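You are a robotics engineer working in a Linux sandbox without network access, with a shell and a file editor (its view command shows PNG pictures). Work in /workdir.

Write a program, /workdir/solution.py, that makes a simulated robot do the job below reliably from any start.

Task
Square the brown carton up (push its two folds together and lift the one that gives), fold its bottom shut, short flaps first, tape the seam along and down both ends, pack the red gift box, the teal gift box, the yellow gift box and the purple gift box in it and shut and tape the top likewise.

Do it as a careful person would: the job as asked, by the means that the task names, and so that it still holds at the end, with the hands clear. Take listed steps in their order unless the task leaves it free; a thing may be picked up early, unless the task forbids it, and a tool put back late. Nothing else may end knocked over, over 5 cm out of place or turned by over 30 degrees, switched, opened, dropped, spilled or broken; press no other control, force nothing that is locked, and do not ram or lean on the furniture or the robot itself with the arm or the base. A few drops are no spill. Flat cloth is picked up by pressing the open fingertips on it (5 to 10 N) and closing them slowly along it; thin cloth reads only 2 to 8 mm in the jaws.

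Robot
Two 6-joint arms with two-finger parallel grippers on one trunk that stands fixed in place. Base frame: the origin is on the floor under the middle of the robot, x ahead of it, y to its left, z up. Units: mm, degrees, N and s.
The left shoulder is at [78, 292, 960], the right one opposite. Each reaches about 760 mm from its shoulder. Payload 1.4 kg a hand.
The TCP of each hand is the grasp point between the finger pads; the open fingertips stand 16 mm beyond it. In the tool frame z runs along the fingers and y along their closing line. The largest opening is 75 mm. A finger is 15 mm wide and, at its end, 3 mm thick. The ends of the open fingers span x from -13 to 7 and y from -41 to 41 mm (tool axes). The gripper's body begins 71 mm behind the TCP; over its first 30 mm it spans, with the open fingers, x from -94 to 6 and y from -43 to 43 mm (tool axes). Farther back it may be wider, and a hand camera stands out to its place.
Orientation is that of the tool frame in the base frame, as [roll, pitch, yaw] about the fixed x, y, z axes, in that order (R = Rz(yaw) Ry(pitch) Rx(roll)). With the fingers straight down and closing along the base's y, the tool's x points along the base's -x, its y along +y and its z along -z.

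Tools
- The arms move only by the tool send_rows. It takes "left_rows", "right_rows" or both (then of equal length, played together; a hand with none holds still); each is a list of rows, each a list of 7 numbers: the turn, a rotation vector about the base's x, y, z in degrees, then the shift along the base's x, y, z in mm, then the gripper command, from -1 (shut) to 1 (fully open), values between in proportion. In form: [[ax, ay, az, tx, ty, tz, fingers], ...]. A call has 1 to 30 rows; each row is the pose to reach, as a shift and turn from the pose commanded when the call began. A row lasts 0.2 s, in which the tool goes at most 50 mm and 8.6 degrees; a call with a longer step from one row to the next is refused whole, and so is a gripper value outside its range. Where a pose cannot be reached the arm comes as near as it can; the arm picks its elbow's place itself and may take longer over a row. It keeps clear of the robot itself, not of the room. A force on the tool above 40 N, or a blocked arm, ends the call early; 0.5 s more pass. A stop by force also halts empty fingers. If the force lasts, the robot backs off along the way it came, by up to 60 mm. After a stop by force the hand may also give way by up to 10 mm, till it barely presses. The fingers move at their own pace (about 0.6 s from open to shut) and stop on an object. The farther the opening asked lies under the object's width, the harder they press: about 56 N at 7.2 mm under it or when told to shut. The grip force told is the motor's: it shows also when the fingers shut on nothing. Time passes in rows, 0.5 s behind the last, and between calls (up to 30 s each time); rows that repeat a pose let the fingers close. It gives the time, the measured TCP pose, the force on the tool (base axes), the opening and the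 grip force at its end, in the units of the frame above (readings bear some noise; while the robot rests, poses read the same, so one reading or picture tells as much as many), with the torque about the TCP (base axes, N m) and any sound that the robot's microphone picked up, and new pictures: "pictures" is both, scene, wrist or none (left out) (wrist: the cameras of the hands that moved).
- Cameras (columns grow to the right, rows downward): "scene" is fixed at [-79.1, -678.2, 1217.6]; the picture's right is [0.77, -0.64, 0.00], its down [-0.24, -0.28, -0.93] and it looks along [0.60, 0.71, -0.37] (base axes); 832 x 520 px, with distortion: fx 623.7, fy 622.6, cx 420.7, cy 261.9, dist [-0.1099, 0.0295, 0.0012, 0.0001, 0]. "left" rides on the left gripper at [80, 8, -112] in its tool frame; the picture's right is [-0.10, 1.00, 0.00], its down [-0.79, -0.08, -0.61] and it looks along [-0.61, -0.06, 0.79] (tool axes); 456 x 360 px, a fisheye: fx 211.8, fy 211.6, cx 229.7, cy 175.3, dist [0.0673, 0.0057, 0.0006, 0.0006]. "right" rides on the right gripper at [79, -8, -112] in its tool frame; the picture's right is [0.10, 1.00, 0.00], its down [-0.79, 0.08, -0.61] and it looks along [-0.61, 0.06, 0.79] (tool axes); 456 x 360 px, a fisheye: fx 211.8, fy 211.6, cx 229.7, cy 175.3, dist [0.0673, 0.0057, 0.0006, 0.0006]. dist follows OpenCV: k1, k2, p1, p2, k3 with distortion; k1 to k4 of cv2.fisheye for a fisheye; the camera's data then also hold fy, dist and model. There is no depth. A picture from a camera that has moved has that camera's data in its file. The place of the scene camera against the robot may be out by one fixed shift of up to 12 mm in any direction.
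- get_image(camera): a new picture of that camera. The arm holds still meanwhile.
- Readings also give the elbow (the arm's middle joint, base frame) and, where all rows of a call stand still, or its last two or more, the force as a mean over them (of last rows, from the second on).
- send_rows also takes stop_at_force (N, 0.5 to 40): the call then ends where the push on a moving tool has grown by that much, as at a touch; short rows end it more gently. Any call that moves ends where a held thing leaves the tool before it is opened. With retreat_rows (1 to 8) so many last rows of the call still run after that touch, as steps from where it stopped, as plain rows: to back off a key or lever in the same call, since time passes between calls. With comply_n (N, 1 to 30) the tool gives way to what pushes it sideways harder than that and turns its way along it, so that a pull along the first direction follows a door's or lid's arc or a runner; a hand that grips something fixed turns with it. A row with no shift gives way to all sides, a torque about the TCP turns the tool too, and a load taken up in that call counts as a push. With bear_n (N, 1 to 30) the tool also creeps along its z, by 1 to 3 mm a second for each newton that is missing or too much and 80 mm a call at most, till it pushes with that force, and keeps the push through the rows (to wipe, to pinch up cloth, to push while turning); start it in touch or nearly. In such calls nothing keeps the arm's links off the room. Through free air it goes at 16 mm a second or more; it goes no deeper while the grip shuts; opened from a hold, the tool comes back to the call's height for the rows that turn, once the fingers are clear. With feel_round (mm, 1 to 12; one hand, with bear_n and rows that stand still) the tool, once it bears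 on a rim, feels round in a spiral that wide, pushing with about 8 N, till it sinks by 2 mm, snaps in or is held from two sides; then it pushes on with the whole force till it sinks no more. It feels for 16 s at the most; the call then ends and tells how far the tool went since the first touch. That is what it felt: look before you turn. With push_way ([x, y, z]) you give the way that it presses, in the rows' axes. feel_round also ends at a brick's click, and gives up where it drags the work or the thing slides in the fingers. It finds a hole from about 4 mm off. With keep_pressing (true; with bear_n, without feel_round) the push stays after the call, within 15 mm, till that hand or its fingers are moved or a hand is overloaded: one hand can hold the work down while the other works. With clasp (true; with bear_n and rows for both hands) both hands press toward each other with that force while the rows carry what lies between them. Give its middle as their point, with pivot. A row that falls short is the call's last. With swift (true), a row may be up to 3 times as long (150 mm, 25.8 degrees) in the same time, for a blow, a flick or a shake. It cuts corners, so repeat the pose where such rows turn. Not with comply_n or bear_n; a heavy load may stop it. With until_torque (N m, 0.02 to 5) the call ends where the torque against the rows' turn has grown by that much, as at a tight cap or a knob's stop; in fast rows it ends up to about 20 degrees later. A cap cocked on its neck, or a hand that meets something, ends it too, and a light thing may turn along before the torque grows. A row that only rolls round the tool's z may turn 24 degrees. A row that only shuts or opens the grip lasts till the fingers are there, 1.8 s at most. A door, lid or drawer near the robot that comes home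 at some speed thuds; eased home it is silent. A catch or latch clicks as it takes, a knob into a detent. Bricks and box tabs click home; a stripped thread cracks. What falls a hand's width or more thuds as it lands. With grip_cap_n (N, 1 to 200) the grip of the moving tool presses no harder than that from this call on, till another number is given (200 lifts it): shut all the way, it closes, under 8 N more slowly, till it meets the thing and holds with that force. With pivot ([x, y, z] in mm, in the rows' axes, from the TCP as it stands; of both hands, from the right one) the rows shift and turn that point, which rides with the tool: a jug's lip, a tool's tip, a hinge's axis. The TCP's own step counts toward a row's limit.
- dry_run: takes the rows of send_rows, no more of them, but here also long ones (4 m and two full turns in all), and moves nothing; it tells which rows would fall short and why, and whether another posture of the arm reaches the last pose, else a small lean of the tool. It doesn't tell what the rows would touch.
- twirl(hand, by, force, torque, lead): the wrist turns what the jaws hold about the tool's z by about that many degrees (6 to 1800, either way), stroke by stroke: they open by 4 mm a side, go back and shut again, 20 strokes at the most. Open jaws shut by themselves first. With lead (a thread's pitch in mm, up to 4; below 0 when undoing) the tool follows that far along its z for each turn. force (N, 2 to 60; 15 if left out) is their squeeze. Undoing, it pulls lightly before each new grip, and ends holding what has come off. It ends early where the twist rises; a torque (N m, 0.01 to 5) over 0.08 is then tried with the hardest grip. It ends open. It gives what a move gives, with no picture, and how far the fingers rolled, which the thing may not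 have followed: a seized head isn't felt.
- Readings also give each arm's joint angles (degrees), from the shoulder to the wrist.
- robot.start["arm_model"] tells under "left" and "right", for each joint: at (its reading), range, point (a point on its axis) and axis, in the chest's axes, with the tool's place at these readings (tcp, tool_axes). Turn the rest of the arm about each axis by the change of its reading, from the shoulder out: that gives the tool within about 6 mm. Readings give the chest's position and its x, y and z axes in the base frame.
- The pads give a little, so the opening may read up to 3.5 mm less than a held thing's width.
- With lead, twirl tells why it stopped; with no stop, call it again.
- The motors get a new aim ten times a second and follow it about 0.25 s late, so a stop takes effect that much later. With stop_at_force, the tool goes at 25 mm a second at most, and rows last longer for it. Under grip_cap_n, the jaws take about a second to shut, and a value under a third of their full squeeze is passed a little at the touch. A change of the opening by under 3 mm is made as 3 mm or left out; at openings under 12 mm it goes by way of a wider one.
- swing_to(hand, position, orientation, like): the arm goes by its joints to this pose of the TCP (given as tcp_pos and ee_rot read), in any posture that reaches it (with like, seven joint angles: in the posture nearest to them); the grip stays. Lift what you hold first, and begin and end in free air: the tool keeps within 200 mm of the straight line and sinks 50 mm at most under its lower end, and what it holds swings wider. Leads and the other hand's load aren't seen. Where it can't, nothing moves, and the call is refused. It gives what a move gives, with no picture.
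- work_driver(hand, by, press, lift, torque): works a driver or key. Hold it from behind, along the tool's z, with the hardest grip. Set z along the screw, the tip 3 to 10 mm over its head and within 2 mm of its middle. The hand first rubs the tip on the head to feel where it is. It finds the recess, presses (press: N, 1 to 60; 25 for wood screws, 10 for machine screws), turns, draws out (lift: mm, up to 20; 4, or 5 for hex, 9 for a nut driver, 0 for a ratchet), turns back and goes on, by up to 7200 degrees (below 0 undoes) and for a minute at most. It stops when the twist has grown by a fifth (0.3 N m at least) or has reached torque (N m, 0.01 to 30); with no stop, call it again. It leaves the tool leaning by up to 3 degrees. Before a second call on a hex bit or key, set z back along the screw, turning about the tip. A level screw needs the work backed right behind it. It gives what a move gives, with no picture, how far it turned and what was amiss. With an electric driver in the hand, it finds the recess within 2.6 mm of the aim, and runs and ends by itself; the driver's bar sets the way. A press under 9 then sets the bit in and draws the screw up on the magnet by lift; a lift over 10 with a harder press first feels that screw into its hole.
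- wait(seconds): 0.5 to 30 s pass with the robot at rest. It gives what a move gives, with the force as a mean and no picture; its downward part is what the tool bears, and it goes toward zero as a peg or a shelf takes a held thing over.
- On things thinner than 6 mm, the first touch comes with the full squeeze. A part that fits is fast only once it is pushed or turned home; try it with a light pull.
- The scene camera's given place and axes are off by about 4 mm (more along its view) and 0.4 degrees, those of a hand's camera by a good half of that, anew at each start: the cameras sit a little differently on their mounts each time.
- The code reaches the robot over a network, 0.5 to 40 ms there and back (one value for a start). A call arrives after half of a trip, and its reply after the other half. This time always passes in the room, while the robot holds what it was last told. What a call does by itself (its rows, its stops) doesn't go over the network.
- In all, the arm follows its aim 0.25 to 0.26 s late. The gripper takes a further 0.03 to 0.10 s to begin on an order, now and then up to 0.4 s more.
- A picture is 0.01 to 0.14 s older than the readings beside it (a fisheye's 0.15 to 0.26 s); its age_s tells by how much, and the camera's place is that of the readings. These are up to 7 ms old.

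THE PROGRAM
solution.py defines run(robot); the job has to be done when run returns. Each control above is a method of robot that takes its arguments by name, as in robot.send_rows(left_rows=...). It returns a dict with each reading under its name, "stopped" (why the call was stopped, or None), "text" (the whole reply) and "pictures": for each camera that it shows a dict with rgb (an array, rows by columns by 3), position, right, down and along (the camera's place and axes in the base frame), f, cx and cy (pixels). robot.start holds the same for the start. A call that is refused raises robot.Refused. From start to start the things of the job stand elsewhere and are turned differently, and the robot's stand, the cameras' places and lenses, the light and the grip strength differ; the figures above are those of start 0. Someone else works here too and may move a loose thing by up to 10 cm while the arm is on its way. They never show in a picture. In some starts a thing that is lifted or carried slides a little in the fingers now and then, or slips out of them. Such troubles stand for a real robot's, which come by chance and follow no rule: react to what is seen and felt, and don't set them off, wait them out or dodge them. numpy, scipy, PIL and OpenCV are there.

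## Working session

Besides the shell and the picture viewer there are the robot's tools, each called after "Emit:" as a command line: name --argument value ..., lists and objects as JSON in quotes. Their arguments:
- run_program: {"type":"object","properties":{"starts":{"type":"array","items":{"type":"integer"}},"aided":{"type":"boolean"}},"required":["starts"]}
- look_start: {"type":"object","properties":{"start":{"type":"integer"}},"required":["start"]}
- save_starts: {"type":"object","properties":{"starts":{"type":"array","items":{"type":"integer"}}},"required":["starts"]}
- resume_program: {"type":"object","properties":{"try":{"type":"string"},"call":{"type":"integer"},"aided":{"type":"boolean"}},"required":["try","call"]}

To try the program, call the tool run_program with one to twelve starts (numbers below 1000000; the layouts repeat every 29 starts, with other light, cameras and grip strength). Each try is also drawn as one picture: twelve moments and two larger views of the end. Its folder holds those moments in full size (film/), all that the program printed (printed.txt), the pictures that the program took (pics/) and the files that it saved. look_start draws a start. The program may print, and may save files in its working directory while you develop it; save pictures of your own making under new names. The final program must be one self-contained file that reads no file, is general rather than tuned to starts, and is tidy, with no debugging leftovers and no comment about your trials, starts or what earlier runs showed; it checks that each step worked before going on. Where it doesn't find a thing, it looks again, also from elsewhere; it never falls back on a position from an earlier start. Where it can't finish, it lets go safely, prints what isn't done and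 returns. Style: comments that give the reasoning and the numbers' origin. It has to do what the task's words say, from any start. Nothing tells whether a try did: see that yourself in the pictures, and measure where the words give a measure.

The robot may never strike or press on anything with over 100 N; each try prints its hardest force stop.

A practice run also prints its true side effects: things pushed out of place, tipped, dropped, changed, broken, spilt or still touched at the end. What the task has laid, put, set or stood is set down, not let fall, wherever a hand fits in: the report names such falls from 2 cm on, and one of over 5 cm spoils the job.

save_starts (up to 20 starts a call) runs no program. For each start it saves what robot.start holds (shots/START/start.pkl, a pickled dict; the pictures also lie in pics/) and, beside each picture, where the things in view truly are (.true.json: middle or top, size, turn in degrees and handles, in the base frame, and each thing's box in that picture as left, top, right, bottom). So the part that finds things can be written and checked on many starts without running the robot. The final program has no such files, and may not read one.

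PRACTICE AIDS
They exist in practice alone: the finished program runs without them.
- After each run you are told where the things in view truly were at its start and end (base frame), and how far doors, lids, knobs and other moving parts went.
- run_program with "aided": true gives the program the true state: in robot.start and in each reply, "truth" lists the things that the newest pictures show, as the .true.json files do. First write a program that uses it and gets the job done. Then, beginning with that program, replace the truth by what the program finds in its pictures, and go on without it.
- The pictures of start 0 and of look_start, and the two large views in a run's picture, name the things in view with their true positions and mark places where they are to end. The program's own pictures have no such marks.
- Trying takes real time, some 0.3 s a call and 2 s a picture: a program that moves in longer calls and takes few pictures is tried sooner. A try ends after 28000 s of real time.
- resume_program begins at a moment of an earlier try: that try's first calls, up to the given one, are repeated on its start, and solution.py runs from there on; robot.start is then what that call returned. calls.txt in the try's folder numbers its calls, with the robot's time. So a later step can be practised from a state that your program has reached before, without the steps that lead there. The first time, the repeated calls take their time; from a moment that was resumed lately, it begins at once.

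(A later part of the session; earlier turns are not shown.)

```bash
cd /workdir; cat src/a_geometry.py
```

```text
from collections import Counter, namedtuple
from functools import lru_cache, partial
from itertools import product

import cv2
import numpy as np
from scipy.optimize import least_squares  # DEV
from scipy.spatial.transform import Rotation

# ---------------------------------------------------------------- geometry (mm, degrees, N)

X, Y, Z = np.eye(3)
ZERO = np.zeros(3)
TABLE = 740.0


class Trouble(Exception):
    """A step did not go as planned."""


def sind(a):
    return np.sin(np.radians(a))


def cosd(a):
    return np.cos(np.radians(a))


def norm(v):
    return np.linalg.norm(v, axis=-1)


def unit(v):
    v = np.asarray(v, float)
    return v / norm(v)[..., None]


def wrap(a, period=360):
    return (a + period / 2) % period - period / 2


def angle(a, b):
    return np.degrees(np.arccos(np.clip((unit(a) * unit(b)).sum(-1), -1, 1)))


def heading(v):
    return np.degrees(np.arctan2(v[1], v[0]))


def turn(rotvec):
    return Rotation.from_rotvec(rotvec, degrees=True).as_matrix()


def rotvec(R):
    return Rotation.from_matrix(R).as_rotvec(degrees=True)


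def about(axis, a):
    """Turn about the base's axis number 0, 1 or 2; a may be an array."""
    i, j = (axis + 1) % 3, (axis + 2) % 3
    R = np.zeros(np.shape(a) + (3, 3))
    R[..., axis, axis] = 1
    R[..., i, i] = R[..., j, j] = cosd(a)
    R[..., j, i], R[..., i, j] = sind(a), -sind(a)
    return R


def yawed(a):
    return about(2, a)


def frame(z, x):
    """The orientation with this z axis whose x axis comes nearest to x."""
    z = unit(z)
    x = unit(x - z * np.dot(x, z))
    return np.array([x, np.cross(z, x), z]).T


def between(a, b, f):
    return a + (b - a) * f


def ease(f):
    f = np.clip(f, 0, 1)
    return f * f * (3 - 2 * f)


def shortfall(value, want):
    return np.maximum(0, want - value) ** 2


class Guess:
    """Numbers to be fitted to pictures, believed to lie within `spread` of where they start."""

    def __init__(self, value, spread):
        self.value, self.mean, self.spread = (np.array(v, float) for v in (value, value, spread))


class Block:
    """A cuboid, for keeping clear of things."""

    def __init__(self, centre, axes, size):
        self.centre, self.axes, self.half = np.array(centre, float), axes, np.array(size) / 2
        self.top = self.centre[2] + np.abs(axes[2]) @ self.half

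    def distance(self, columns):
        centre, axes, half = (v.astype(columns.dtype) for v in (self.centre, self.axes, self.half))
        d = np.abs(axes.T @ (columns - centre[:, None])) - half[:, None]
        return np.sqrt((np.maximum(d, 0) ** 2).sum(0)) + np.minimum(d.max(0), 0)


# ---------------------------------------------------------------- the arms' model

# Links and ranges as robot.start["arm_model"] gives them; its third joint is a dummy.
SIDE = {"left": -1, "right": 1}
OTHER = {"left": "right", "right": "left"}
LOW = np.array([-148, -88, 20, -88, 2, -118.0])  # the elbow is straight at 14
HIGH = np.array([173, 118, 175, 88, 178, 118.0])
UPPER_ARM, FOREARM, WRIST = np.array([0, 0, 264.0]), np.array([-60, 0, 245.0]), np.array([0.25, 0, 74.26])
HAND = np.array([44, 0, 166.0])  # from the last joint to the TCP
TIP = np.array([0, 0, 16.0])
DOWN = np.diag([-1.0, 1, -1])

# The motors are springs (N m per radian: their torque over their lag). Behind the motors, unseen by
# the readings, the gears give way (degrees per N m) and have play (degrees), as the cameras show.
STIFFNESS = np.array([80, 80, 80, 10, 10, 10.0])
GIVE = np.array([0.057, 0.057, 0.057, 0.4, 0.4, 0.4])
PLAY = np.array([0, 0, 0, 0.13, 0.16, 0])


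@lru_cache
def hand_balls(h, opening):
    """The hand as balls (x, y, z, radius) in the tool frame, fingertips first.

    The fingers are wedges with a hollow -x side that thicken from 3 to 25 mm; then come the
    gripper's plate, its motor, and the camera on its bracket."""
    balls = []
    for z, back, thick in ((13, -6, 3), (4, -12, 4), (-6, -19, 7), (-16, -27, 10), (-29, -37, 16), (-42, -50, 22), (-57, -78, 25)):
        r = max(thick / 2, 3)
        across = np.linspace(back, 6 - r, int((6 - r - back) / max(1.3 * r, 7)) + 1 + (z < 10))
        balls += [(x, s * (opening + thick) / 2, z, r) for x in across for s in (-1, 1)]
    balls += [(x, y, -78, 11) for x in (-84, -64, -44, -24, -4) for y in (-34, 0, 34)] + [(-82, 0, -96, 14)]
    balls += [(-44, 0, z, 31) for z in (-108, -137, -166)]
    balls += [(5, 0, -130, 12), (30, 0, -135, 12), (55, 0, -135, 12), (86, -8 * SIDE[h], -120, 20)]
    return np.array(balls, float)


TIPS, FINGERS = 12, len(hand_balls("left", 0)) - 23  # balls of the last 25 mm, and of the whole fingers


def clearance(balls, blocks, enough=60.0):
    """Least distance of each set of balls from the blocks, up to `enough`."""
    flat = balls.reshape(-1, 4).T.astype(np.float32)
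    least = np.full(flat.shape[1], enough, np.float32)
    for block in blocks:
        close = np.flatnonzero(flat[2] - flat[3] < block.top + enough)
        least[close] = np.minimum(least[close], block.distance(flat[:3, close]) - flat[3, close])
    return least.reshape(balls.shape[:-1]).min(-1).astype(float)


def dots(points):
    """Points as balls of no size."""
    return np.concatenate([points, np.zeros(points.shape[:-1] + (1,))], -1)


def floor_room(points, blocks):
    """Least distance of each set of points on the table from the blocks, of which even a thin board counts as a wall."""
    return clearance(dots(points), [Block(b.centre, b.axes, 2 * b.half + 200 * (b.axes[2, 2] > 0.99) * Z) for b in blocks])


def gap(a, b):
    """Least distance between two bodies; the thin fingertips are left out."""
    if a.ndim > b.ndim and a.size > 40000:  # in parts, to save memory
        return np.concatenate([gap(part, b) for part in np.array_split(a, 2)])
    a, b = (v[..., v.reshape(-1, *v.shape[-2:])[0, :, 3] >= 5, :] for v in (a, b))
    a, b = ((v - [400, 0, 950, 0]).astype(np.float32) for v in (a, b))
    square = a[..., :3] @ np.swapaxes(-2 * b[..., :3], -1, -2)
    square += (a[..., :, None, :3] ** 2).sum(-1) + 1
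    square += (b[..., None, :, :3] ** 2).sum(-1)
    return ((np.sqrt(square) - a[..., :, None, 3]).min(-2) - b[..., 3]).min(-1).astype(float)


def spread_orientations():
    """Tool orientations 5 degrees apart in direction (down to slightly up) and 12 in roll."""
    k = np.arange(900) + 0.5
    z, a = k / 720 - 1, k * 137.508
    directions = np.c_[np.sqrt(1 - z * z) * cosd(a), np.sqrt(1 - z * z) * sind(a), z]
    return np.concatenate([frame(d, np.array([-1, 0, -1.01])) @ yawed(np.arange(0, 360, 12)) for d in directions])


ORIENTATIONS = spread_orientations()
JITTER = turn(np.random.default_rng(0).normal(0, 3.5, (200, 3)) * (np.arange(200) > 0)[:, None])

# A place on a planned path: where the tool point is, how the hand has turned since the path's
# start, and the blocks to keep clear of there: all of the hand, and all but its fingers.
Stop = namedtuple("Stop", "at turn blocks near opening", defaults=(np.eye(3), (), (), 0))
Choice = namedtuple("Choice", "R cost room balls variant")


class Arm:
    """An arm's kinematics. `mounting` is its shoulder's shift, and its tilt about x and y."""

    def __init__(self, hand, tilt=0.0):
        self.hand, self.side = hand, SIDE[hand]
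        self.mounting = Guess([0, 0, 0, 0, tilt], [4, 4, 5, 0.5, 0.6])
        self.offset = Guess(np.zeros(6), [0.8, 0.8, 0.8, 3.5, 1.5, 3.5])  # true joint angles minus readings

    def shoulder(self):
        """Its place and axes. A shift makes up for the wrist's offset: the TCP is never read far wrong."""
        *shift, roll, pitch = self.mounting.value
        return np.array([60 + 4.4 * self.offset.value[3], -300.0 * self.side, 960]) + shift, about(0, roll) @ about(1, pitch)

    def chain(self, q):
        """For joint angles (..., 6): points on the joints, their axes, the TCP and its orientation."""
        s, (origin, tilt) = self.side, self.shoulder()
        base = tilt @ yawed(s * q[..., 0])
        upper, fore, wrist = (base @ about(1, q[..., 1:k].sum(-1)) for k in (2, 3, 4))
        R = wrist @ about(0, s * (q[..., 4] - 90)) @ yawed(s * q[..., 5])
        links = [0 * base[..., 0], 20.26 * base[..., 0], upper @ UPPER_ARM, fore @ FOREARM, wrist @ WRIST, 0 * base[..., 0]]
        points = origin + np.cumsum(np.stack(links, -2), -2)
        axes = np.stack([s * base[..., 2]] + [base[..., 1]] * 3 + [s * wrist[..., 0], s * R[..., 2]], -2)
        return points, axes, points[..., 5, :] + R @ HAND, R

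    def forward(self, q):
        return self.chain(q)[2:]

    def inverse(self, p, R):
        """Joint angles for TCP poses, and how far they stay from the limits (below 0: out of reach)."""
        s, (origin, tilt) = self.side, self.shoulder()
        c = (p - R @ HAND - origin) @ tilt
        swing = np.degrees(np.arctan2(c[..., 1], c[..., 0]))
        M = yawed(-swing) @ tilt.T @ R
        pitch = wrap(np.degrees(np.arctan2(M[..., 0, 2], M[..., 2, 2])) - 110) + 110
        w = about(1, pitch) @ WRIST
        out, up = np.hypot(c[..., 0], c[..., 1]) - 20.26 - w[..., 0], c[..., 2] - w[..., 2]
        a, b, d = norm(UPPER_ARM), norm(FOREARM), np.hypot(out, up)
        bend = np.arccos(np.clip((d * d - a * a - b * b) / (2 * a * b), -1, 1))
        lift = np.degrees(np.arctan2(out, up) - np.arctan2(b * np.sin(bend), a + b * np.cos(bend)))
        elbow = np.degrees(bend + np.arctan2(-FOREARM[0], FOREARM[2]))
        lean = -np.degrees(np.arcsin(np.clip(M[..., 1, 2], -1, 1)))
        roll = np.degrees(np.arctan2(M[..., 1, 0], M[..., 1, 1]))
        q = np.stack([s * swing, lift, elbow, pitch - lift - elbow, 90 + s * lean, s * roll], -1)
        read = q - self.offset.value
        return q, np.minimum(np.minimum(read - LOW, HIGH - read).min(-1), (a + b - d) / 2)

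    def jacobian(self, q, point):
        """Motion of a tool point (m) and turn of the tool per radian of each joint, one joint a row."""
        points, axes, p, R = self.chain(q)
        return np.hstack([np.cross(axes, p + R @ point - points) / 1000, axes])

    def beyond(self, q, torque=0):
        """How far the joints stand beyond their readings while the motors add this torque."""
        points, axes, p, R = self.chain(q)
        weights = ((2, (points[1] + points[2]) / 2, 11.8), (3, (points[2] + points[3]) / 2, 9.8), (5, points[4], 4.9), (6, p + R @ [-35, 0, -110], 7.8))
        load = sum(np.cross(axes, points - centre)[:, 2] * weight / 1000 * (np.arange(6) < k) for k, centre, weight in weights) - torque
        return self.offset.value + GIVE * load + PLAY * np.tanh(load / 0.03)

    def body(self, q, opening=0, held=()):
        """Hand, held thing and arm as balls (..., n, 4) in the base frame."""
        points, axes, p, R = self.chain(q)
        hand = np.vstack([hand_balls(self.hand, opening), *held])
        _, root, elbow, wrist, last, _ = np.moveaxis(points, -2, 0)
        motor = self.side * axes[..., 4, :]
        housing = elbow + 0.09 * (wrist - elbow) + 0.175 * np.cross(wrist - elbow, axes[..., 1, :])  # the forearm sets out from beside the elbow
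        arm = [last - 72 * motor, last - 40 * motor, (last + wrist) / 2]
        arm += [between(wrist, housing, f) for f in np.arange(6) / 5] + [between(elbow, root, f) for f in (0, 0.25, 0.5)]
        centres = np.concatenate([p[..., None, :] + hand[:, :3] @ np.swapaxes(R, -1, -2), np.stack(arm, -2)], -2)
        radii = np.r_[hand[:, 3], 35, 33, 46, 52, 39, 39, 39, 39, 80, 62, 38, 38]  # the room that dry_run asks for between the arms
        return np.concatenate([centres, np.broadcast_to(radii[:, None], centres.shape[:-1] + (1,))], -1)

    def rank(self, stops, prefer, among=ORIENTATIONS, point=TIP, opening=0, want=12, other=None, keep=800):
        """Orientations for a path, best first: liked by prefer, well in reach and clear of things."""
        cost = prefer(among)
        among, cost = among[cost < cost.min() + 200], cost[cost < cost.min() + 200]
        solved = [self.inverse(s.at - s.turn @ among @ point, s.turn @ among) for s in stops]
        margin = np.min([m for _, m in solved], 0)
        cost = cost + shortfall(margin, 16) / 15 + 5 * shortfall(margin, 7)
        best = np.argsort(cost)[:keep]
        balls = np.stack([self.body(q[best], s.opening or opening) for s, (q, _) in zip(stops, solved)], 1)
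        room = np.min([np.minimum(clearance(balls[:, k, TIPS:], s.blocks), clearance(balls[:, k, FINGERS:], s.near))
                       for k, s in enumerate(stops)], 0)
        if other is not None:
            room = np.minimum(room, gap(balls, other).min(1) - 12)
        cost = cost[best] + shortfall(room, want) / 8
        order = np.argsort(cost)
        if WHY[0]: why(self, stops, among[best][order][0], point, opening, cost[order[0]])  # DEV
        return Choice(among[best][order], cost[order], np.minimum(room, margin[best] - 4)[order], balls[order], np.zeros(len(order)))

    def choose(self, stops, prefer, **options):
        """The best orientation, sought more finely, and its room."""
        rough = self.rank(stops, prefer, **options)
        fine = self.rank(stops, prefer, **dict(options, among=JITTER @ rough.R[0]))
        note('choose', self.hand, fine.cost[0], fine.room[0], fine.R[0].T[[0, 2]].round(2).tolist())  # DEV
        return fine.R[0], fine.room[0]


TOLD = {h: Arm(h) for h in SIDE}  # the arms as the robot itself reckons them


def merged(rankings):
    """One ranking from {variant of the path: its ranking}."""
    fields = [np.concatenate(f) for f in zip(*(r._replace(variant=r.variant + v) for v, r in rankings.items()))]
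    order = np.argsort(fields[1])
    return Choice(*(f[order] for f in fields))


def choose_both(left, right, want=28):
    """From two rankings over paths played together, the best pair that keeps the arms apart."""
    best, tried = (np.inf,), []
    for j, cost in enumerate(right.cost):
        count = np.searchsorted(left.cost, min(best[0] - cost, left.cost[0] + 60))
        if not count or len(tried) == 25:
            break
        if all(right.variant[j] != right.variant[k] or norm(rotvec(right.R[j] @ right.R[k].T)) > 11 for k in tried):
            tried.append(j)
            apart = gap(left.balls[:count], right.balls[j]).min(1)
            total = left.cost[:count] + cost + shortfall(apart, want) / 8
            best = min(best, (total.min(), total.argmin(), j, apart[total.argmin()]))
    _, i, j, apart = best
    note('both', best, left.room[i], right.room[j], left.variant[i], right.variant[j], left.R[i].T[[0, 2]].round(2).tolist(), right.R[j].T[[0, 2]].round(2).tolist())  # DEV
    if min(left.room[i], right.room[j], apart - 12) < -3:
        raise Trouble("the two hands find no room to work together")
    return {"left": left.R[i], "right": right.R[j]}, {"left": left.variant[i], "right": right.variant[j]}
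```

```bash
cd /workdir; cat src/b_motion.py src/c_things.py
```

```text
# ---------------------------------------------------------------- moving the arms

# Where a hand is to be: its tool point `point` at `at`, turned as R, with the jaws `opening` mm
# apart (None: as they are), pushing with `force`.
Way = namedtuple("Way", "at R opening force point", defaults=(None, ZERO, TIP))
# What a hand holds: its width in the jaws, and, in the tool frame, its balls and its weight's centre.
Held = namedtuple("Held", "width balls centre weight", defaults=(ZERO, 0.0))
NOTHING = Held(0, np.zeros((0, 4)))
ROOM = [Block((700, 0, TABLE - 100), np.eye(3), (1000, 3000, 200)),
        Block((50, 0, 865), np.eye(3), (250, 870, 90)),  # the plate that carries the arms
        Block((400, 530, 1000), np.eye(3), (2000, 200, 2000))]  # the room's left wall
MAX_LAG = (84, 16.5)  # a hand that trails its aim by over 100 mm or 20 degrees counts as blocked


def together(moments):
    """[{hand: way}, ...] -> {hand: [way, ...]}"""
    return {h: [m[h] for m in moments] for h in moments[0]}


class Arms:
    """Moves the hands in true coordinates.

    The joints are springs, so a push is made by aiming each joint beyond its place by torque over
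    stiffness. What friction and sag leave over is learnt from the readings as the move goes on."""

    def __init__(self, robot):
        self.robot, self.reply = robot, robot.start
        self.model = {h: Arm(h, tilt=-1.2) for h in SIDE}
        self.nudge = {h: ZERO for h in SIDE}  # true place minus the model's, from a close look in this posture
        self.opening = {h: self.reply[h + "_opening"] for h in SIDE}
        self.heard = ""
        self.sent, self.way, self.learnt, self.held = {}, {}, {}, dict.fromkeys(SIDE, NOTHING)
        for h in SIDE:
            self.take_stock(h)

    def __getitem__(self, h):
        return self.model[h]

    def reading(self, h):
        R = Rotation.from_euler("xyz", self.reply[h + "_ee_rot"], degrees=True).as_matrix()
        return TOLD[h].inverse(np.array(self.reply[h + "_tcp_pos"]), R)[0]

    def joints(self, h):
        read, way = self.reading(h), self.way[h]
        q = read + self[h].beyond(read, self.torque(h, read, way.point, way.force))
        q[0] -= 0.15 * np.tanh((self.sent[h][0] - read[0]) / 0.2)  # no weight takes up the first joint's play
        return q

    def pose(self, h):
        p, R = self[h].forward(self.joints(h))
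        return p + self.nudge[h], R

    def at(self, h):
        p, R = self.pose(h)
        return p + R @ self.way[h].point

    def width(self, h):
        return self.reply[h + "_opening"]

    def body(self, h, q=None, opening=None):
        return self[h].body(self.joints(h) if q is None else q, self.width(h) if opening is None else opening, [self.held[h].balls])

    def solve(self, h, way):
        return self[h].inverse(way.at - way.R @ way.point - self.nudge[h], way.R)

    def take_stock(self, h):
        self.sent[h], self.learnt[h], self.way[h] = self.reading(h), np.zeros(6), Way(ZERO, DOWN)
        self.way[h] = Way(*self.pose(h), point=ZERO)

    def torque(self, h, q, point, force):
        held = self.held[h]
        return self[h].jacobian(q, point)[:, :3] @ force + self[h].jacobian(q, held.centre)[:, 2] * held.weight

    def push(self, h):
        """The force with which the tool point presses, from the joints' lag, weighted by their friction."""
        q, point = self.joints(h), self.way[h].point
        torque = np.radians(self.sent[h] - self.reading(h)) * STIFFNESS - self.torque(h, q, point, ZERO)
        return np.linalg.lstsq(self[h].jacobian(q, point)[:, :3] / STIFFNESS[:, None], torque / STIFFNESS, rcond=None)[0]

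    def command(self, h, way):
        q, margin = self.solve(h, way)
        if margin < -8:
            raise Trouble(f"a place is out of the {h} hand's reach")
        torque = self.torque(h, q, way.point, way.force)
        lag = np.degrees(torque / STIFFNESS) + self.learnt[h]
        twist = np.radians(lag) @ self[h].jacobian(q, ZERO)
        lag /= max(1, norm(twist[:3]) * 1000 / MAX_LAG[0], np.degrees(norm(twist[3:])) / MAX_LAG[1])
        return np.clip(q - self[h].beyond(q, torque) + lag, LOW + 1, HIGH - 1)

    def take(self, reply):
        self.reply = reply
        self.heard += str(reply.get("heard", ""))
        self.log()  # DEV

    def listen(self):
        """The sounds since this was last asked."""
        heard, self.heard = self.heard, ""
        return heard

    def lost(self, h):
        return self.width(h) < 0.6 * self.held[h].width - 1

    def play(self, tracks, **options):
        """Send {hand: rows of six joint angles and the opening}."""
        for first in range(0, max(map(len, tracks.values())), 30):
            rows = {}
            for h, track in tracks.items():
                part = track[first:first + 30]
                (p0, R0), (p, R) = TOLD[h].forward(self.sent[h]), TOLD[h].forward(part[:, :6])
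                rows[h + "_rows"] = np.c_[rotvec(R @ R0.T), p - p0, np.clip(part[:, 6] / 37.5 - 1, -1, 1)].tolist()
                self.sent[h], self.opening[h] = part[-1, :6], part[-1, 6]
            self.take(self.robot.send_rows(**rows, pictures="none", **options))
            reason = self.reply["stopped"] or next((key for key in self.reply if "out of reach" in key), None)
            if reason:
                note('CUT', reason, self.reply.get(reason))  # DEV
                self.regain()
                raise Trouble(f"a move was cut short: {reason}")
            if any(map(self.lost, SIDE)):
                raise Trouble("a thing has slipped out of the fingers")

    def regain(self):
        """Rows count from the robot's own aim, which a stop changes; swing_to sets it to a known one."""
        for h in SIDE:
            self.take_stock(h)
        for h in SIDE:
            p, R = TOLD[h].forward(self.sent[h])
            try:
                self.take(self.robot.swing_to(hand=h, position=p.tolist(), like=np.insert(self.sent[h], 2, 0).tolist(),
                                              orientation=Rotation.from_matrix(R).as_euler("xyz", degrees=True).tolist()))
            except self.robot.Refused:
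                continue

    def rows_between(self, h, a, b, pace):
        (p0, R0), (p1, R1) = TOLD[h].forward(a), TOLD[h].forward(b)
        return int(max(norm(p1 - p0) / pace, norm(rotvec(R1 @ R0.T)) / min(pace / 2, 6.5), np.abs(b - a).max() / 9)) + 1

    def go(self, paths, pace=15, learn=0.0, free=None, slack=14, dwell=1, **options):
        """Straight moves through {hand: way or list of ways}, `pace` mm a row.

        Afterwards the share `learn` of the miss is added to later aims, except along free[hand],
        the direction in which the thing touched sets the place. Friction alone leaves some 5 mm:
        a miss of over `slack` means that something is in the way."""
        paths = {h: [w] if isinstance(w, Way) else w for h, w in paths.items()}
        tracks = {h: [] for h in paths}
        last = {h: self.sent[h] for h in paths}
        for goals in zip(*paths.values()):
            goals = dict(zip(paths, goals))
            count = max(self.rows_between(h, last[h], self.command(h, w), pace) for h, w in goals.items())
            for h, b in goals.items():
                a = self.way[h]
                a = a._replace(at=a.at + a.R @ (b.point - a.point), point=b.point)
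                jump, spin = last[h] - self.command(h, a), rotvec(b.R @ a.R.T)
                if b.opening is not None:
                    self.opening[h] = b.opening
                for f in np.arange(1, count + 1) / count:
                    way = b._replace(at=a.at + f * (b.at - a.at), R=turn(f * spin) @ a.R, force=a.force + f * (b.force - a.force))
                    last[h] = self.command(h, way) + (1 - f) * jump
                    tracks[h].append([*last[h], self.opening[h]])
                self.way[h] = b
        self.play({h: np.array(t + t[-1:] * dwell) for h, t in tracks.items()}, **options)
        for h in paths if learn else ():
            way, normal = self.way[h], (free or {}).get(h, ZERO)
            miss = way.at - self.at(h)
            miss = miss - normal * (miss @ normal)
            ahead = unit(way.force + 1e-9) * min(0, miss @ unit(way.force + 1e-9)) * way.force.any()  # what is pushed gave way early
            missed(h, norm(miss - ahead), slack)  # DEV
            if norm(miss - ahead) > slack:
                raise Trouble(f"something is in the {h} hand's way")
            miss = np.r_[miss / 1000, np.radians(rotvec(way.R @ self.pose(h)[1].T))]
            step = np.linalg.solve(self[h].jacobian(self.joints(h), way.point).T, miss)
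            self.learnt[h] = np.clip(self.learnt[h] + learn * np.degrees(step), -9, 9)

    def settle(self, paths, within=2.0, **options):
        """Go, and correct until the hands are where they should be."""
        for _ in range(3):
            self.go(paths, learn=0.85, **options)
            paths = {h: self.way[h] for h in paths}
            if max(norm(w.at - self.at(h)) for h, w in paths.items()) < within:
                break

    def grip(self, ways, widths, force):
        """Shut the jaws, and make sure that what they have is as thick as it should be."""
        self.go({h: w._replace(opening=0) for h, w in ways.items()}, dwell=9, grip_cap_n=force)
        note('grip', [self.width(h) for h in ways])  # DEV
        if not all(widths[0] < self.width(h) < widths[1] for h in ways):
            raise Trouble("a grip has missed")

    def back_off(self, h, blocks, most):
        """Draw a hand away from what it touches, by the way that leaves it the most room."""
        way, other = self.way[h], self.body(OTHER[h])

        def room(goal):
            q, margins = zip(*(self.solve(h, way._replace(at=between(way.at, goal, f))) for f in (0.3, 0.6, 1)))
            balls = self.body(h, np.array(q))
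            return clearance(balls, blocks).sum() - shortfall(gap(balls, other), 30).sum() / 5 - 10 * shortfall(min(margins), 2)

        directions = [unit(between(Z, aside, f) + 1e-6) for aside in (-way.R[:, 2], -SIDE[h] * Y) for f in (0, 0.5, 1)]
        self.go({h: way._replace(at=max((way.at + d * most * f for f in (0.2, 0.6, 1) for d in directions), key=room))}, pace=10)

    def rise(self, blocks):
        """Lift both hands together till they are clear of the blocks: straight up, or by the shoulder where the arm can't do that."""
        paths = {h: [self.way[h]] for h in SIDE}
        for _ in range(8):
            joints = {h: self.solve(h, path[-1])[0] for h, path in paths.items()}
            if min(clearance(self.body(h, q), blocks) for h, q in joints.items()) > 15:
                break
            for h, path in paths.items():
                way = path[-1]._replace(at=path[-1].at + 22 * Z)
                p, R = self[h].forward(joints[h] - [0, 3, 0, 0, 0, 0])
                path.append(way if self.solve(h, way)[1] > 4 else Way(p + self.nudge[h], R, point=ZERO))
        self.go(paths, pace=12)

    def relax(self, *hands):
        for h in hands or SIDE:
            self.learnt[h] = np.zeros(6)

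    def wait(self, seconds):
        self.take(self.robot.wait(seconds=seconds))

    def route(self, h, a, b, opening, blocks, other):
        """A path in joint space by two random via points: (cost, least room, its joints)."""
        rng, f = np.random.default_rng(0), np.linspace(0, 1, 9)[1:, None]

        def judge(vias):
            knots = np.concatenate([np.broadcast_to(a, vias[:, :1].shape), vias, np.broadcast_to(b, vias[:, :1].shape)], 1)
            q = (knots[:, :-1, None] + f * np.diff(knots, axis=1)[:, :, None]).reshape(len(vias), -1, 6)
            balls = self.body(h, q, opening)
            room = np.minimum(clearance(balls, blocks), gap(balls, other) - 10)
            stride = np.abs(np.diff(knots, axis=1) * [1, 1, 1, 0.6, 0.6, 0.5]).max(-1)
            cost = ((shortfall(room, 30) / 60 + shortfall(room, 8) + 1) * np.repeat(stride + 3, 8, 1)).sum(1)
            k = cost.argmin()
            return cost[k], room[k].min(), vias[k], knots[k], room[k]

        straight = a + np.outer([1 / 3, 2 / 3], b - a)
        raised = [np.array([a, b]) + [0, -lift, 0, 0, 0, 0] for lift in (6, 12, 20, 30)]
        best = judge(straight[None])
        if best[1] < 25:
            best = judge(np.clip([straight, *raised], LOW + 4, HIGH - 4))
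            for spread in (16, 12, 8, 6, 4, 25, 12, 6):
                if spread == 25 and best[1] > 8:
                    break
                noise = rng.normal(0, spread, (40, 2, 6)) * (np.arange(40) > 0)[:, None, None]
                best = judge(np.clip(best[2] + noise, LOW + 4, HIGH - 4))
        return best[0], best[1] - min(max(best[4][-1], 0), self.room(h, a, opening, blocks, other), 6), best[3]

    def room(self, h, q, opening, blocks, other):
        balls = self.body(h, q, opening)
        return min(clearance(balls, blocks), gap(balls, other) - 10)

    def travel(self, goals, blocks, pace=42):
        """Free moves to {hand: way} that keep clear of the blocks and of the other arm."""
        self.relax(*goals)
        self.nudge.update(dict.fromkeys(goals, ZERO))
        start = {h: self.joints(h) for h in SIDE}
        end = {h: np.clip(self.solve(h, w)[0], LOW + 2, HIGH - 2) for h, w in goals.items()}
        wide = {h: self.width(h) if w.opening is None else w.opening for h, w in goals.items()}
        plans = []
        for order in {tuple(goals), tuple(goals)[::-1]} if len(goals) > 1 else [tuple(goals)]:
            now, plan = dict(start), {}
            for h in order:
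                plan[h] = self.route(h, start[h], end[h], wide[h], blocks, self.body(OTHER[h], now[OTHER[h]]))
                now[h] = end[h]
            plans.append(plan)
        plan = min(plans, key=lambda p: (sum(r[0] for r in p.values()), tuple(p)))
        note('travel', {h: (round(r[0]), round(r[1])) for h, r in plan.items()})  # DEV
        if min(r[1] for r in plan.values()) < -4:
            raise Trouble("no free way for the hands")
        tracks = {}
        for h, (_, _, knots) in plan.items():
            self.way[h] = goals[h]
            knots = [self.sent[h]] + [self.command(h, Way(*self[h].forward(q), point=ZERO)) for q in (*knots[1:3], end[h])]
            legs = [np.linspace(a, b, self.rows_along(h, a, b, pace) + 1)[1:] for a, b in zip(knots, knots[1:])]
            opening = self.opening[h] if goals[h].opening is None else goals[h].opening
            tracks[h] = np.vstack(knots[:1] * (3 if opening < self.opening[h] - 5 else 0) + legs + [knots[-1]])  # jaws shut before they set off
            tracks[h] = np.c_[tracks[h], np.full(len(tracks[h]), opening)]
        if len(tracks) == 2:  # both at once where that keeps them apart too
            count = max(map(len, tracks.values()))
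            both = {h: t[np.minimum(np.arange(count), len(t) - 1)] for h, t in tracks.items()}
            apart = gap(*(self.body(h, t[:, :6] + self[h].offset.value, wide[h]) for h, t in both.items()))
            if apart.min() > min(40, apart[0] - 1, apart[-1] - 1):
                return self.play(both)
        for h, track in tracks.items():
            self.play({h: track})

    def rows_along(self, h, a, b, pace):
        p, R = TOLD[h].forward(np.linspace(a, b, 9))
        spin = norm(rotvec(R[1:] @ np.swapaxes(R[:-1], 1, 2))).max()
        return int(8 * max(norm(np.diff(p, axis=0)).max() / pace, spin / min(pace / 4, 8))) + 1
# ---------------------------------------------------------------- the things of the job

SHORT, LONG = 0, 1
BOARD = 3.5  # thickness of the carton's card
FLAP = 76.4  # from hinge to edge
INSIDE = (150, 220)  # length of the short and the long walls
HALF_HEIGHT = (46.7, 50.7)  # the long walls are taller, so that their flaps lie on the short ones
FLAT = 2.1  # corner angle of the flat carton: the card's thickness keeps it from 0
SIDES = [(SHORT, -1), (SHORT, 1), (LONG, -1), (LONG, 1)]


class Carton:
    """The carton as a hinged model.

    U runs along the seam, to the right; A points to the end that is worked on; N = A x U points
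    away from the robot when it stands, and up when it lies. `corner` is 90 when it is square.
    `flaps` and `under` are the fold angles, in the order of SIDES, at that end and the other."""

    def __init__(self, centre, U, A=Z, corner=90.0, flaps=(0,) * 4, under=(0,) * 4):
        self.centre, self.U, self.A, self.N = np.array(centre, float), U, A, np.cross(A, U)
        self.corner, self.flaps, self.under = corner, flaps, under
        self.axes = np.array([U, self.N, A]).T
        self.yaw, self.upright, self.sealed = heading(U), A[2] > 0.5, under[0] > 45

    @classmethod
    def standing(cls, x, y, yaw, corner=90.0, sealed=False, flaps=(0,) * 4):
        """On its upright flaps, or on its sealed bottom."""
        height = HALF_HEIGHT[LONG] + (BOARD / 2 if sealed else FLAP)
        return cls((x, y, TABLE + height), yawed(yaw)[:, 0], Z, corner, flaps, (90 * sealed,) * 4)

    @classmethod
    def lying(cls, x, y, yaw, corner=90.0, sealed=False):
        """On a long wall, whose middle is at x, y, with the end to work on toward the robot."""
        U, ahead, _ = yawed(yaw).T
        centre = np.array([x, y, TABLE + BOARD]) + INSIDE[SHORT] / 2 * (U * cosd(corner) + Z * sind(corner))
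        return cls(centre, U, -ahead, corner, under=(90 * sealed,) * 4)

    def but(self, **changes):
        return Carton(**{key: changes.get(key, getattr(self, key)) for key in ("centre", "U", "A", "corner", "flaps", "under")})

    def pose(self):
        x, y, _ = self.centre if self.upright else self.wall(LONG, -1)[0]
        return x, y, self.yaw, self.corner, *self.flaps

    def posed(self, x, y, yaw, corner, *flaps):
        return (Carton.standing if self.upright else Carton.lying)(x, y, yaw, corner, self.sealed).but(flaps=flaps)

    def looseness(self):
        """By how much the corner and the flaps may be off."""
        if self.corner < 15:
            return 3 * (self.corner > FLAT), 0, 0, 0, 0
        return 1.5 if self.sealed else 12, *[10 if 10 < f < 80 else 5 for f in self.flaps]

    def point(self, u, n, a):
        """a counts from the short flaps' hinges."""
        return self.centre + self.axes @ [u, n, a + HALF_HEIGHT[SHORT]]

    def local(self, p):
        return (p - self.point(0, 0, 0)) @ self.axes

    def wall(self, kind, sign):
        """Its middle, its direction and its outward normal."""
        slant = self.U * cosd(self.corner) + self.N * sind(self.corner)
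        along, across = (slant, self.U * INSIDE[LONG]) if kind == SHORT else (self.U, slant * INSIDE[SHORT])
        out = sign * unit(across - along * (across @ along))
        return self.centre + sign * across / 2 + out * BOARD / 2, along, out

    def flap(self, kind, sign, fold, end=1):
        """The middle of its hinge, its direction from there, and the normal of its outer face."""
        middle, _, out = self.wall(kind, sign)
        A = end * self.A
        return middle + A * HALF_HEIGHT[kind], A * cosd(fold) - out * sind(fold), out * cosd(fold) + A * sind(fold)

    def panel(self, kind, sign, fold, end=1):
        hinge, outward, normal = self.flap(kind, sign, fold, end)
        return Block(hinge + outward * FLAP / 2, np.array([self.wall(kind, sign)[1], outward, normal]).T, (INSIDE[kind] - 6, FLAP, BOARD))

    def panels(self):
        """{(end, kind, sign): Block}; end 0 is the wall."""
        panels = {}
        for k, (kind, sign) in enumerate(SIDES):
            middle, along, out = self.wall(kind, sign)
            panels[0, kind, sign] = Block(middle, np.array([along, self.A, out]).T, (INSIDE[kind], 2 * HALF_HEIGHT[kind], BOARD))
            for end, folds in ((1, self.flaps), (-1, self.under)):
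                panels[end, kind, sign] = self.panel(kind, sign, folds[k], end)
        return panels

    def blocks(self, *but_for):
        return [block for key, block in self.panels().items() if key not in but_for]

    def faces(self):
        """The blocks as pictures show them: when it lies flat, its dark rims are lost in their shadows."""
        return [Block(b.centre + 1.25 * Z, b.axes, 2 * b.half - [0, 1, 2.5]) if self.corner < 10 else b for b in self.blocks()]

    def hull(self, over=6):
        """One block from the table up to this height over the hinges; if it lies, round all of it."""
        top, section = self.point(0, 0, over), (227 + 150 * abs(cosd(self.corner)), 150 * sind(self.corner) + 7)
        if self.upright:
            return Block((*top[:2], (top[2] + TABLE) / 2), self.axes, (*section, top[2] - TABLE))
        return Block(self.centre, self.axes, (*section, 2 * (HALF_HEIGHT[LONG] + FLAP)))


GIFTS = ("red", "teal", "yellow", "purple")
GIFT = np.array([54, 54, 76.0])
ON_BOARD = TABLE + 8

# Where a gift or the gun is: the middle of its foot, its yaw, and 90 for a gift that lies on its side.
Place = namedtuple("Place", "foot yaw tipped", defaults=(0,))


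def gift_pose(gift, up=0):
    """The middle of its bottom, and its axes."""
    axes = yawed(gift.yaw) @ about(1, gift.tipped)
    return gift.foot + Z * (GIFT[0 if gift.tipped else 2] / 2 + up) - axes[:, 2] * GIFT[2] / 2, axes


def gift_blocks(gift, size=GIFT):
    bottom, axes = gift_pose(gift)
    return [Block(bottom + axes[:, 2] * GIFT[2] / 2, axes, size)]


# The tape gun in its own frame: the origin is the roller's middle, x runs from the handle to the
# nose, y from the roller's side to the roll's. It lies with z up.
ROLL = np.array([-104.5, 57.5, 0])  # middle of the roll of tape, whose radius is 55
ROLLER = 12.5  # radius
GUN_CENTRE, GUN_WEIGHT = np.array([-121, 50, 0.0]), 4.4
GUN_BALLS = np.array([(x, 33, 0, 20) for x in (-281, -251, -221, -191)] + [(-6, 8, z, 20) for z in (-15, 15)]
                     + [(*(ROLL + 28 * yawed(a)[:, 0]), 36) for a in range(0, 360, 60)], float)


def gun_frame(gun):
    """Origin and axes of a lying gun, whose Place is that of its roll."""
    axes = yawed(gun.yaw)
    return gun.foot + Z * 29 - axes @ ROLL, axes


def gun_blocks(gun):
    origin, axes = gun_frame(gun)
    return ([Block(origin + axes @ [-232, 33, 0], axes, (126, 22, 36)), Block(origin + axes @ [-16, 10, 0], axes, (60, 50, 58))]
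            + [Block(origin + axes @ ROLL, axes @ yawed(a), (102, 43, 58)) for a in (0, 45, 90, 135)])
```

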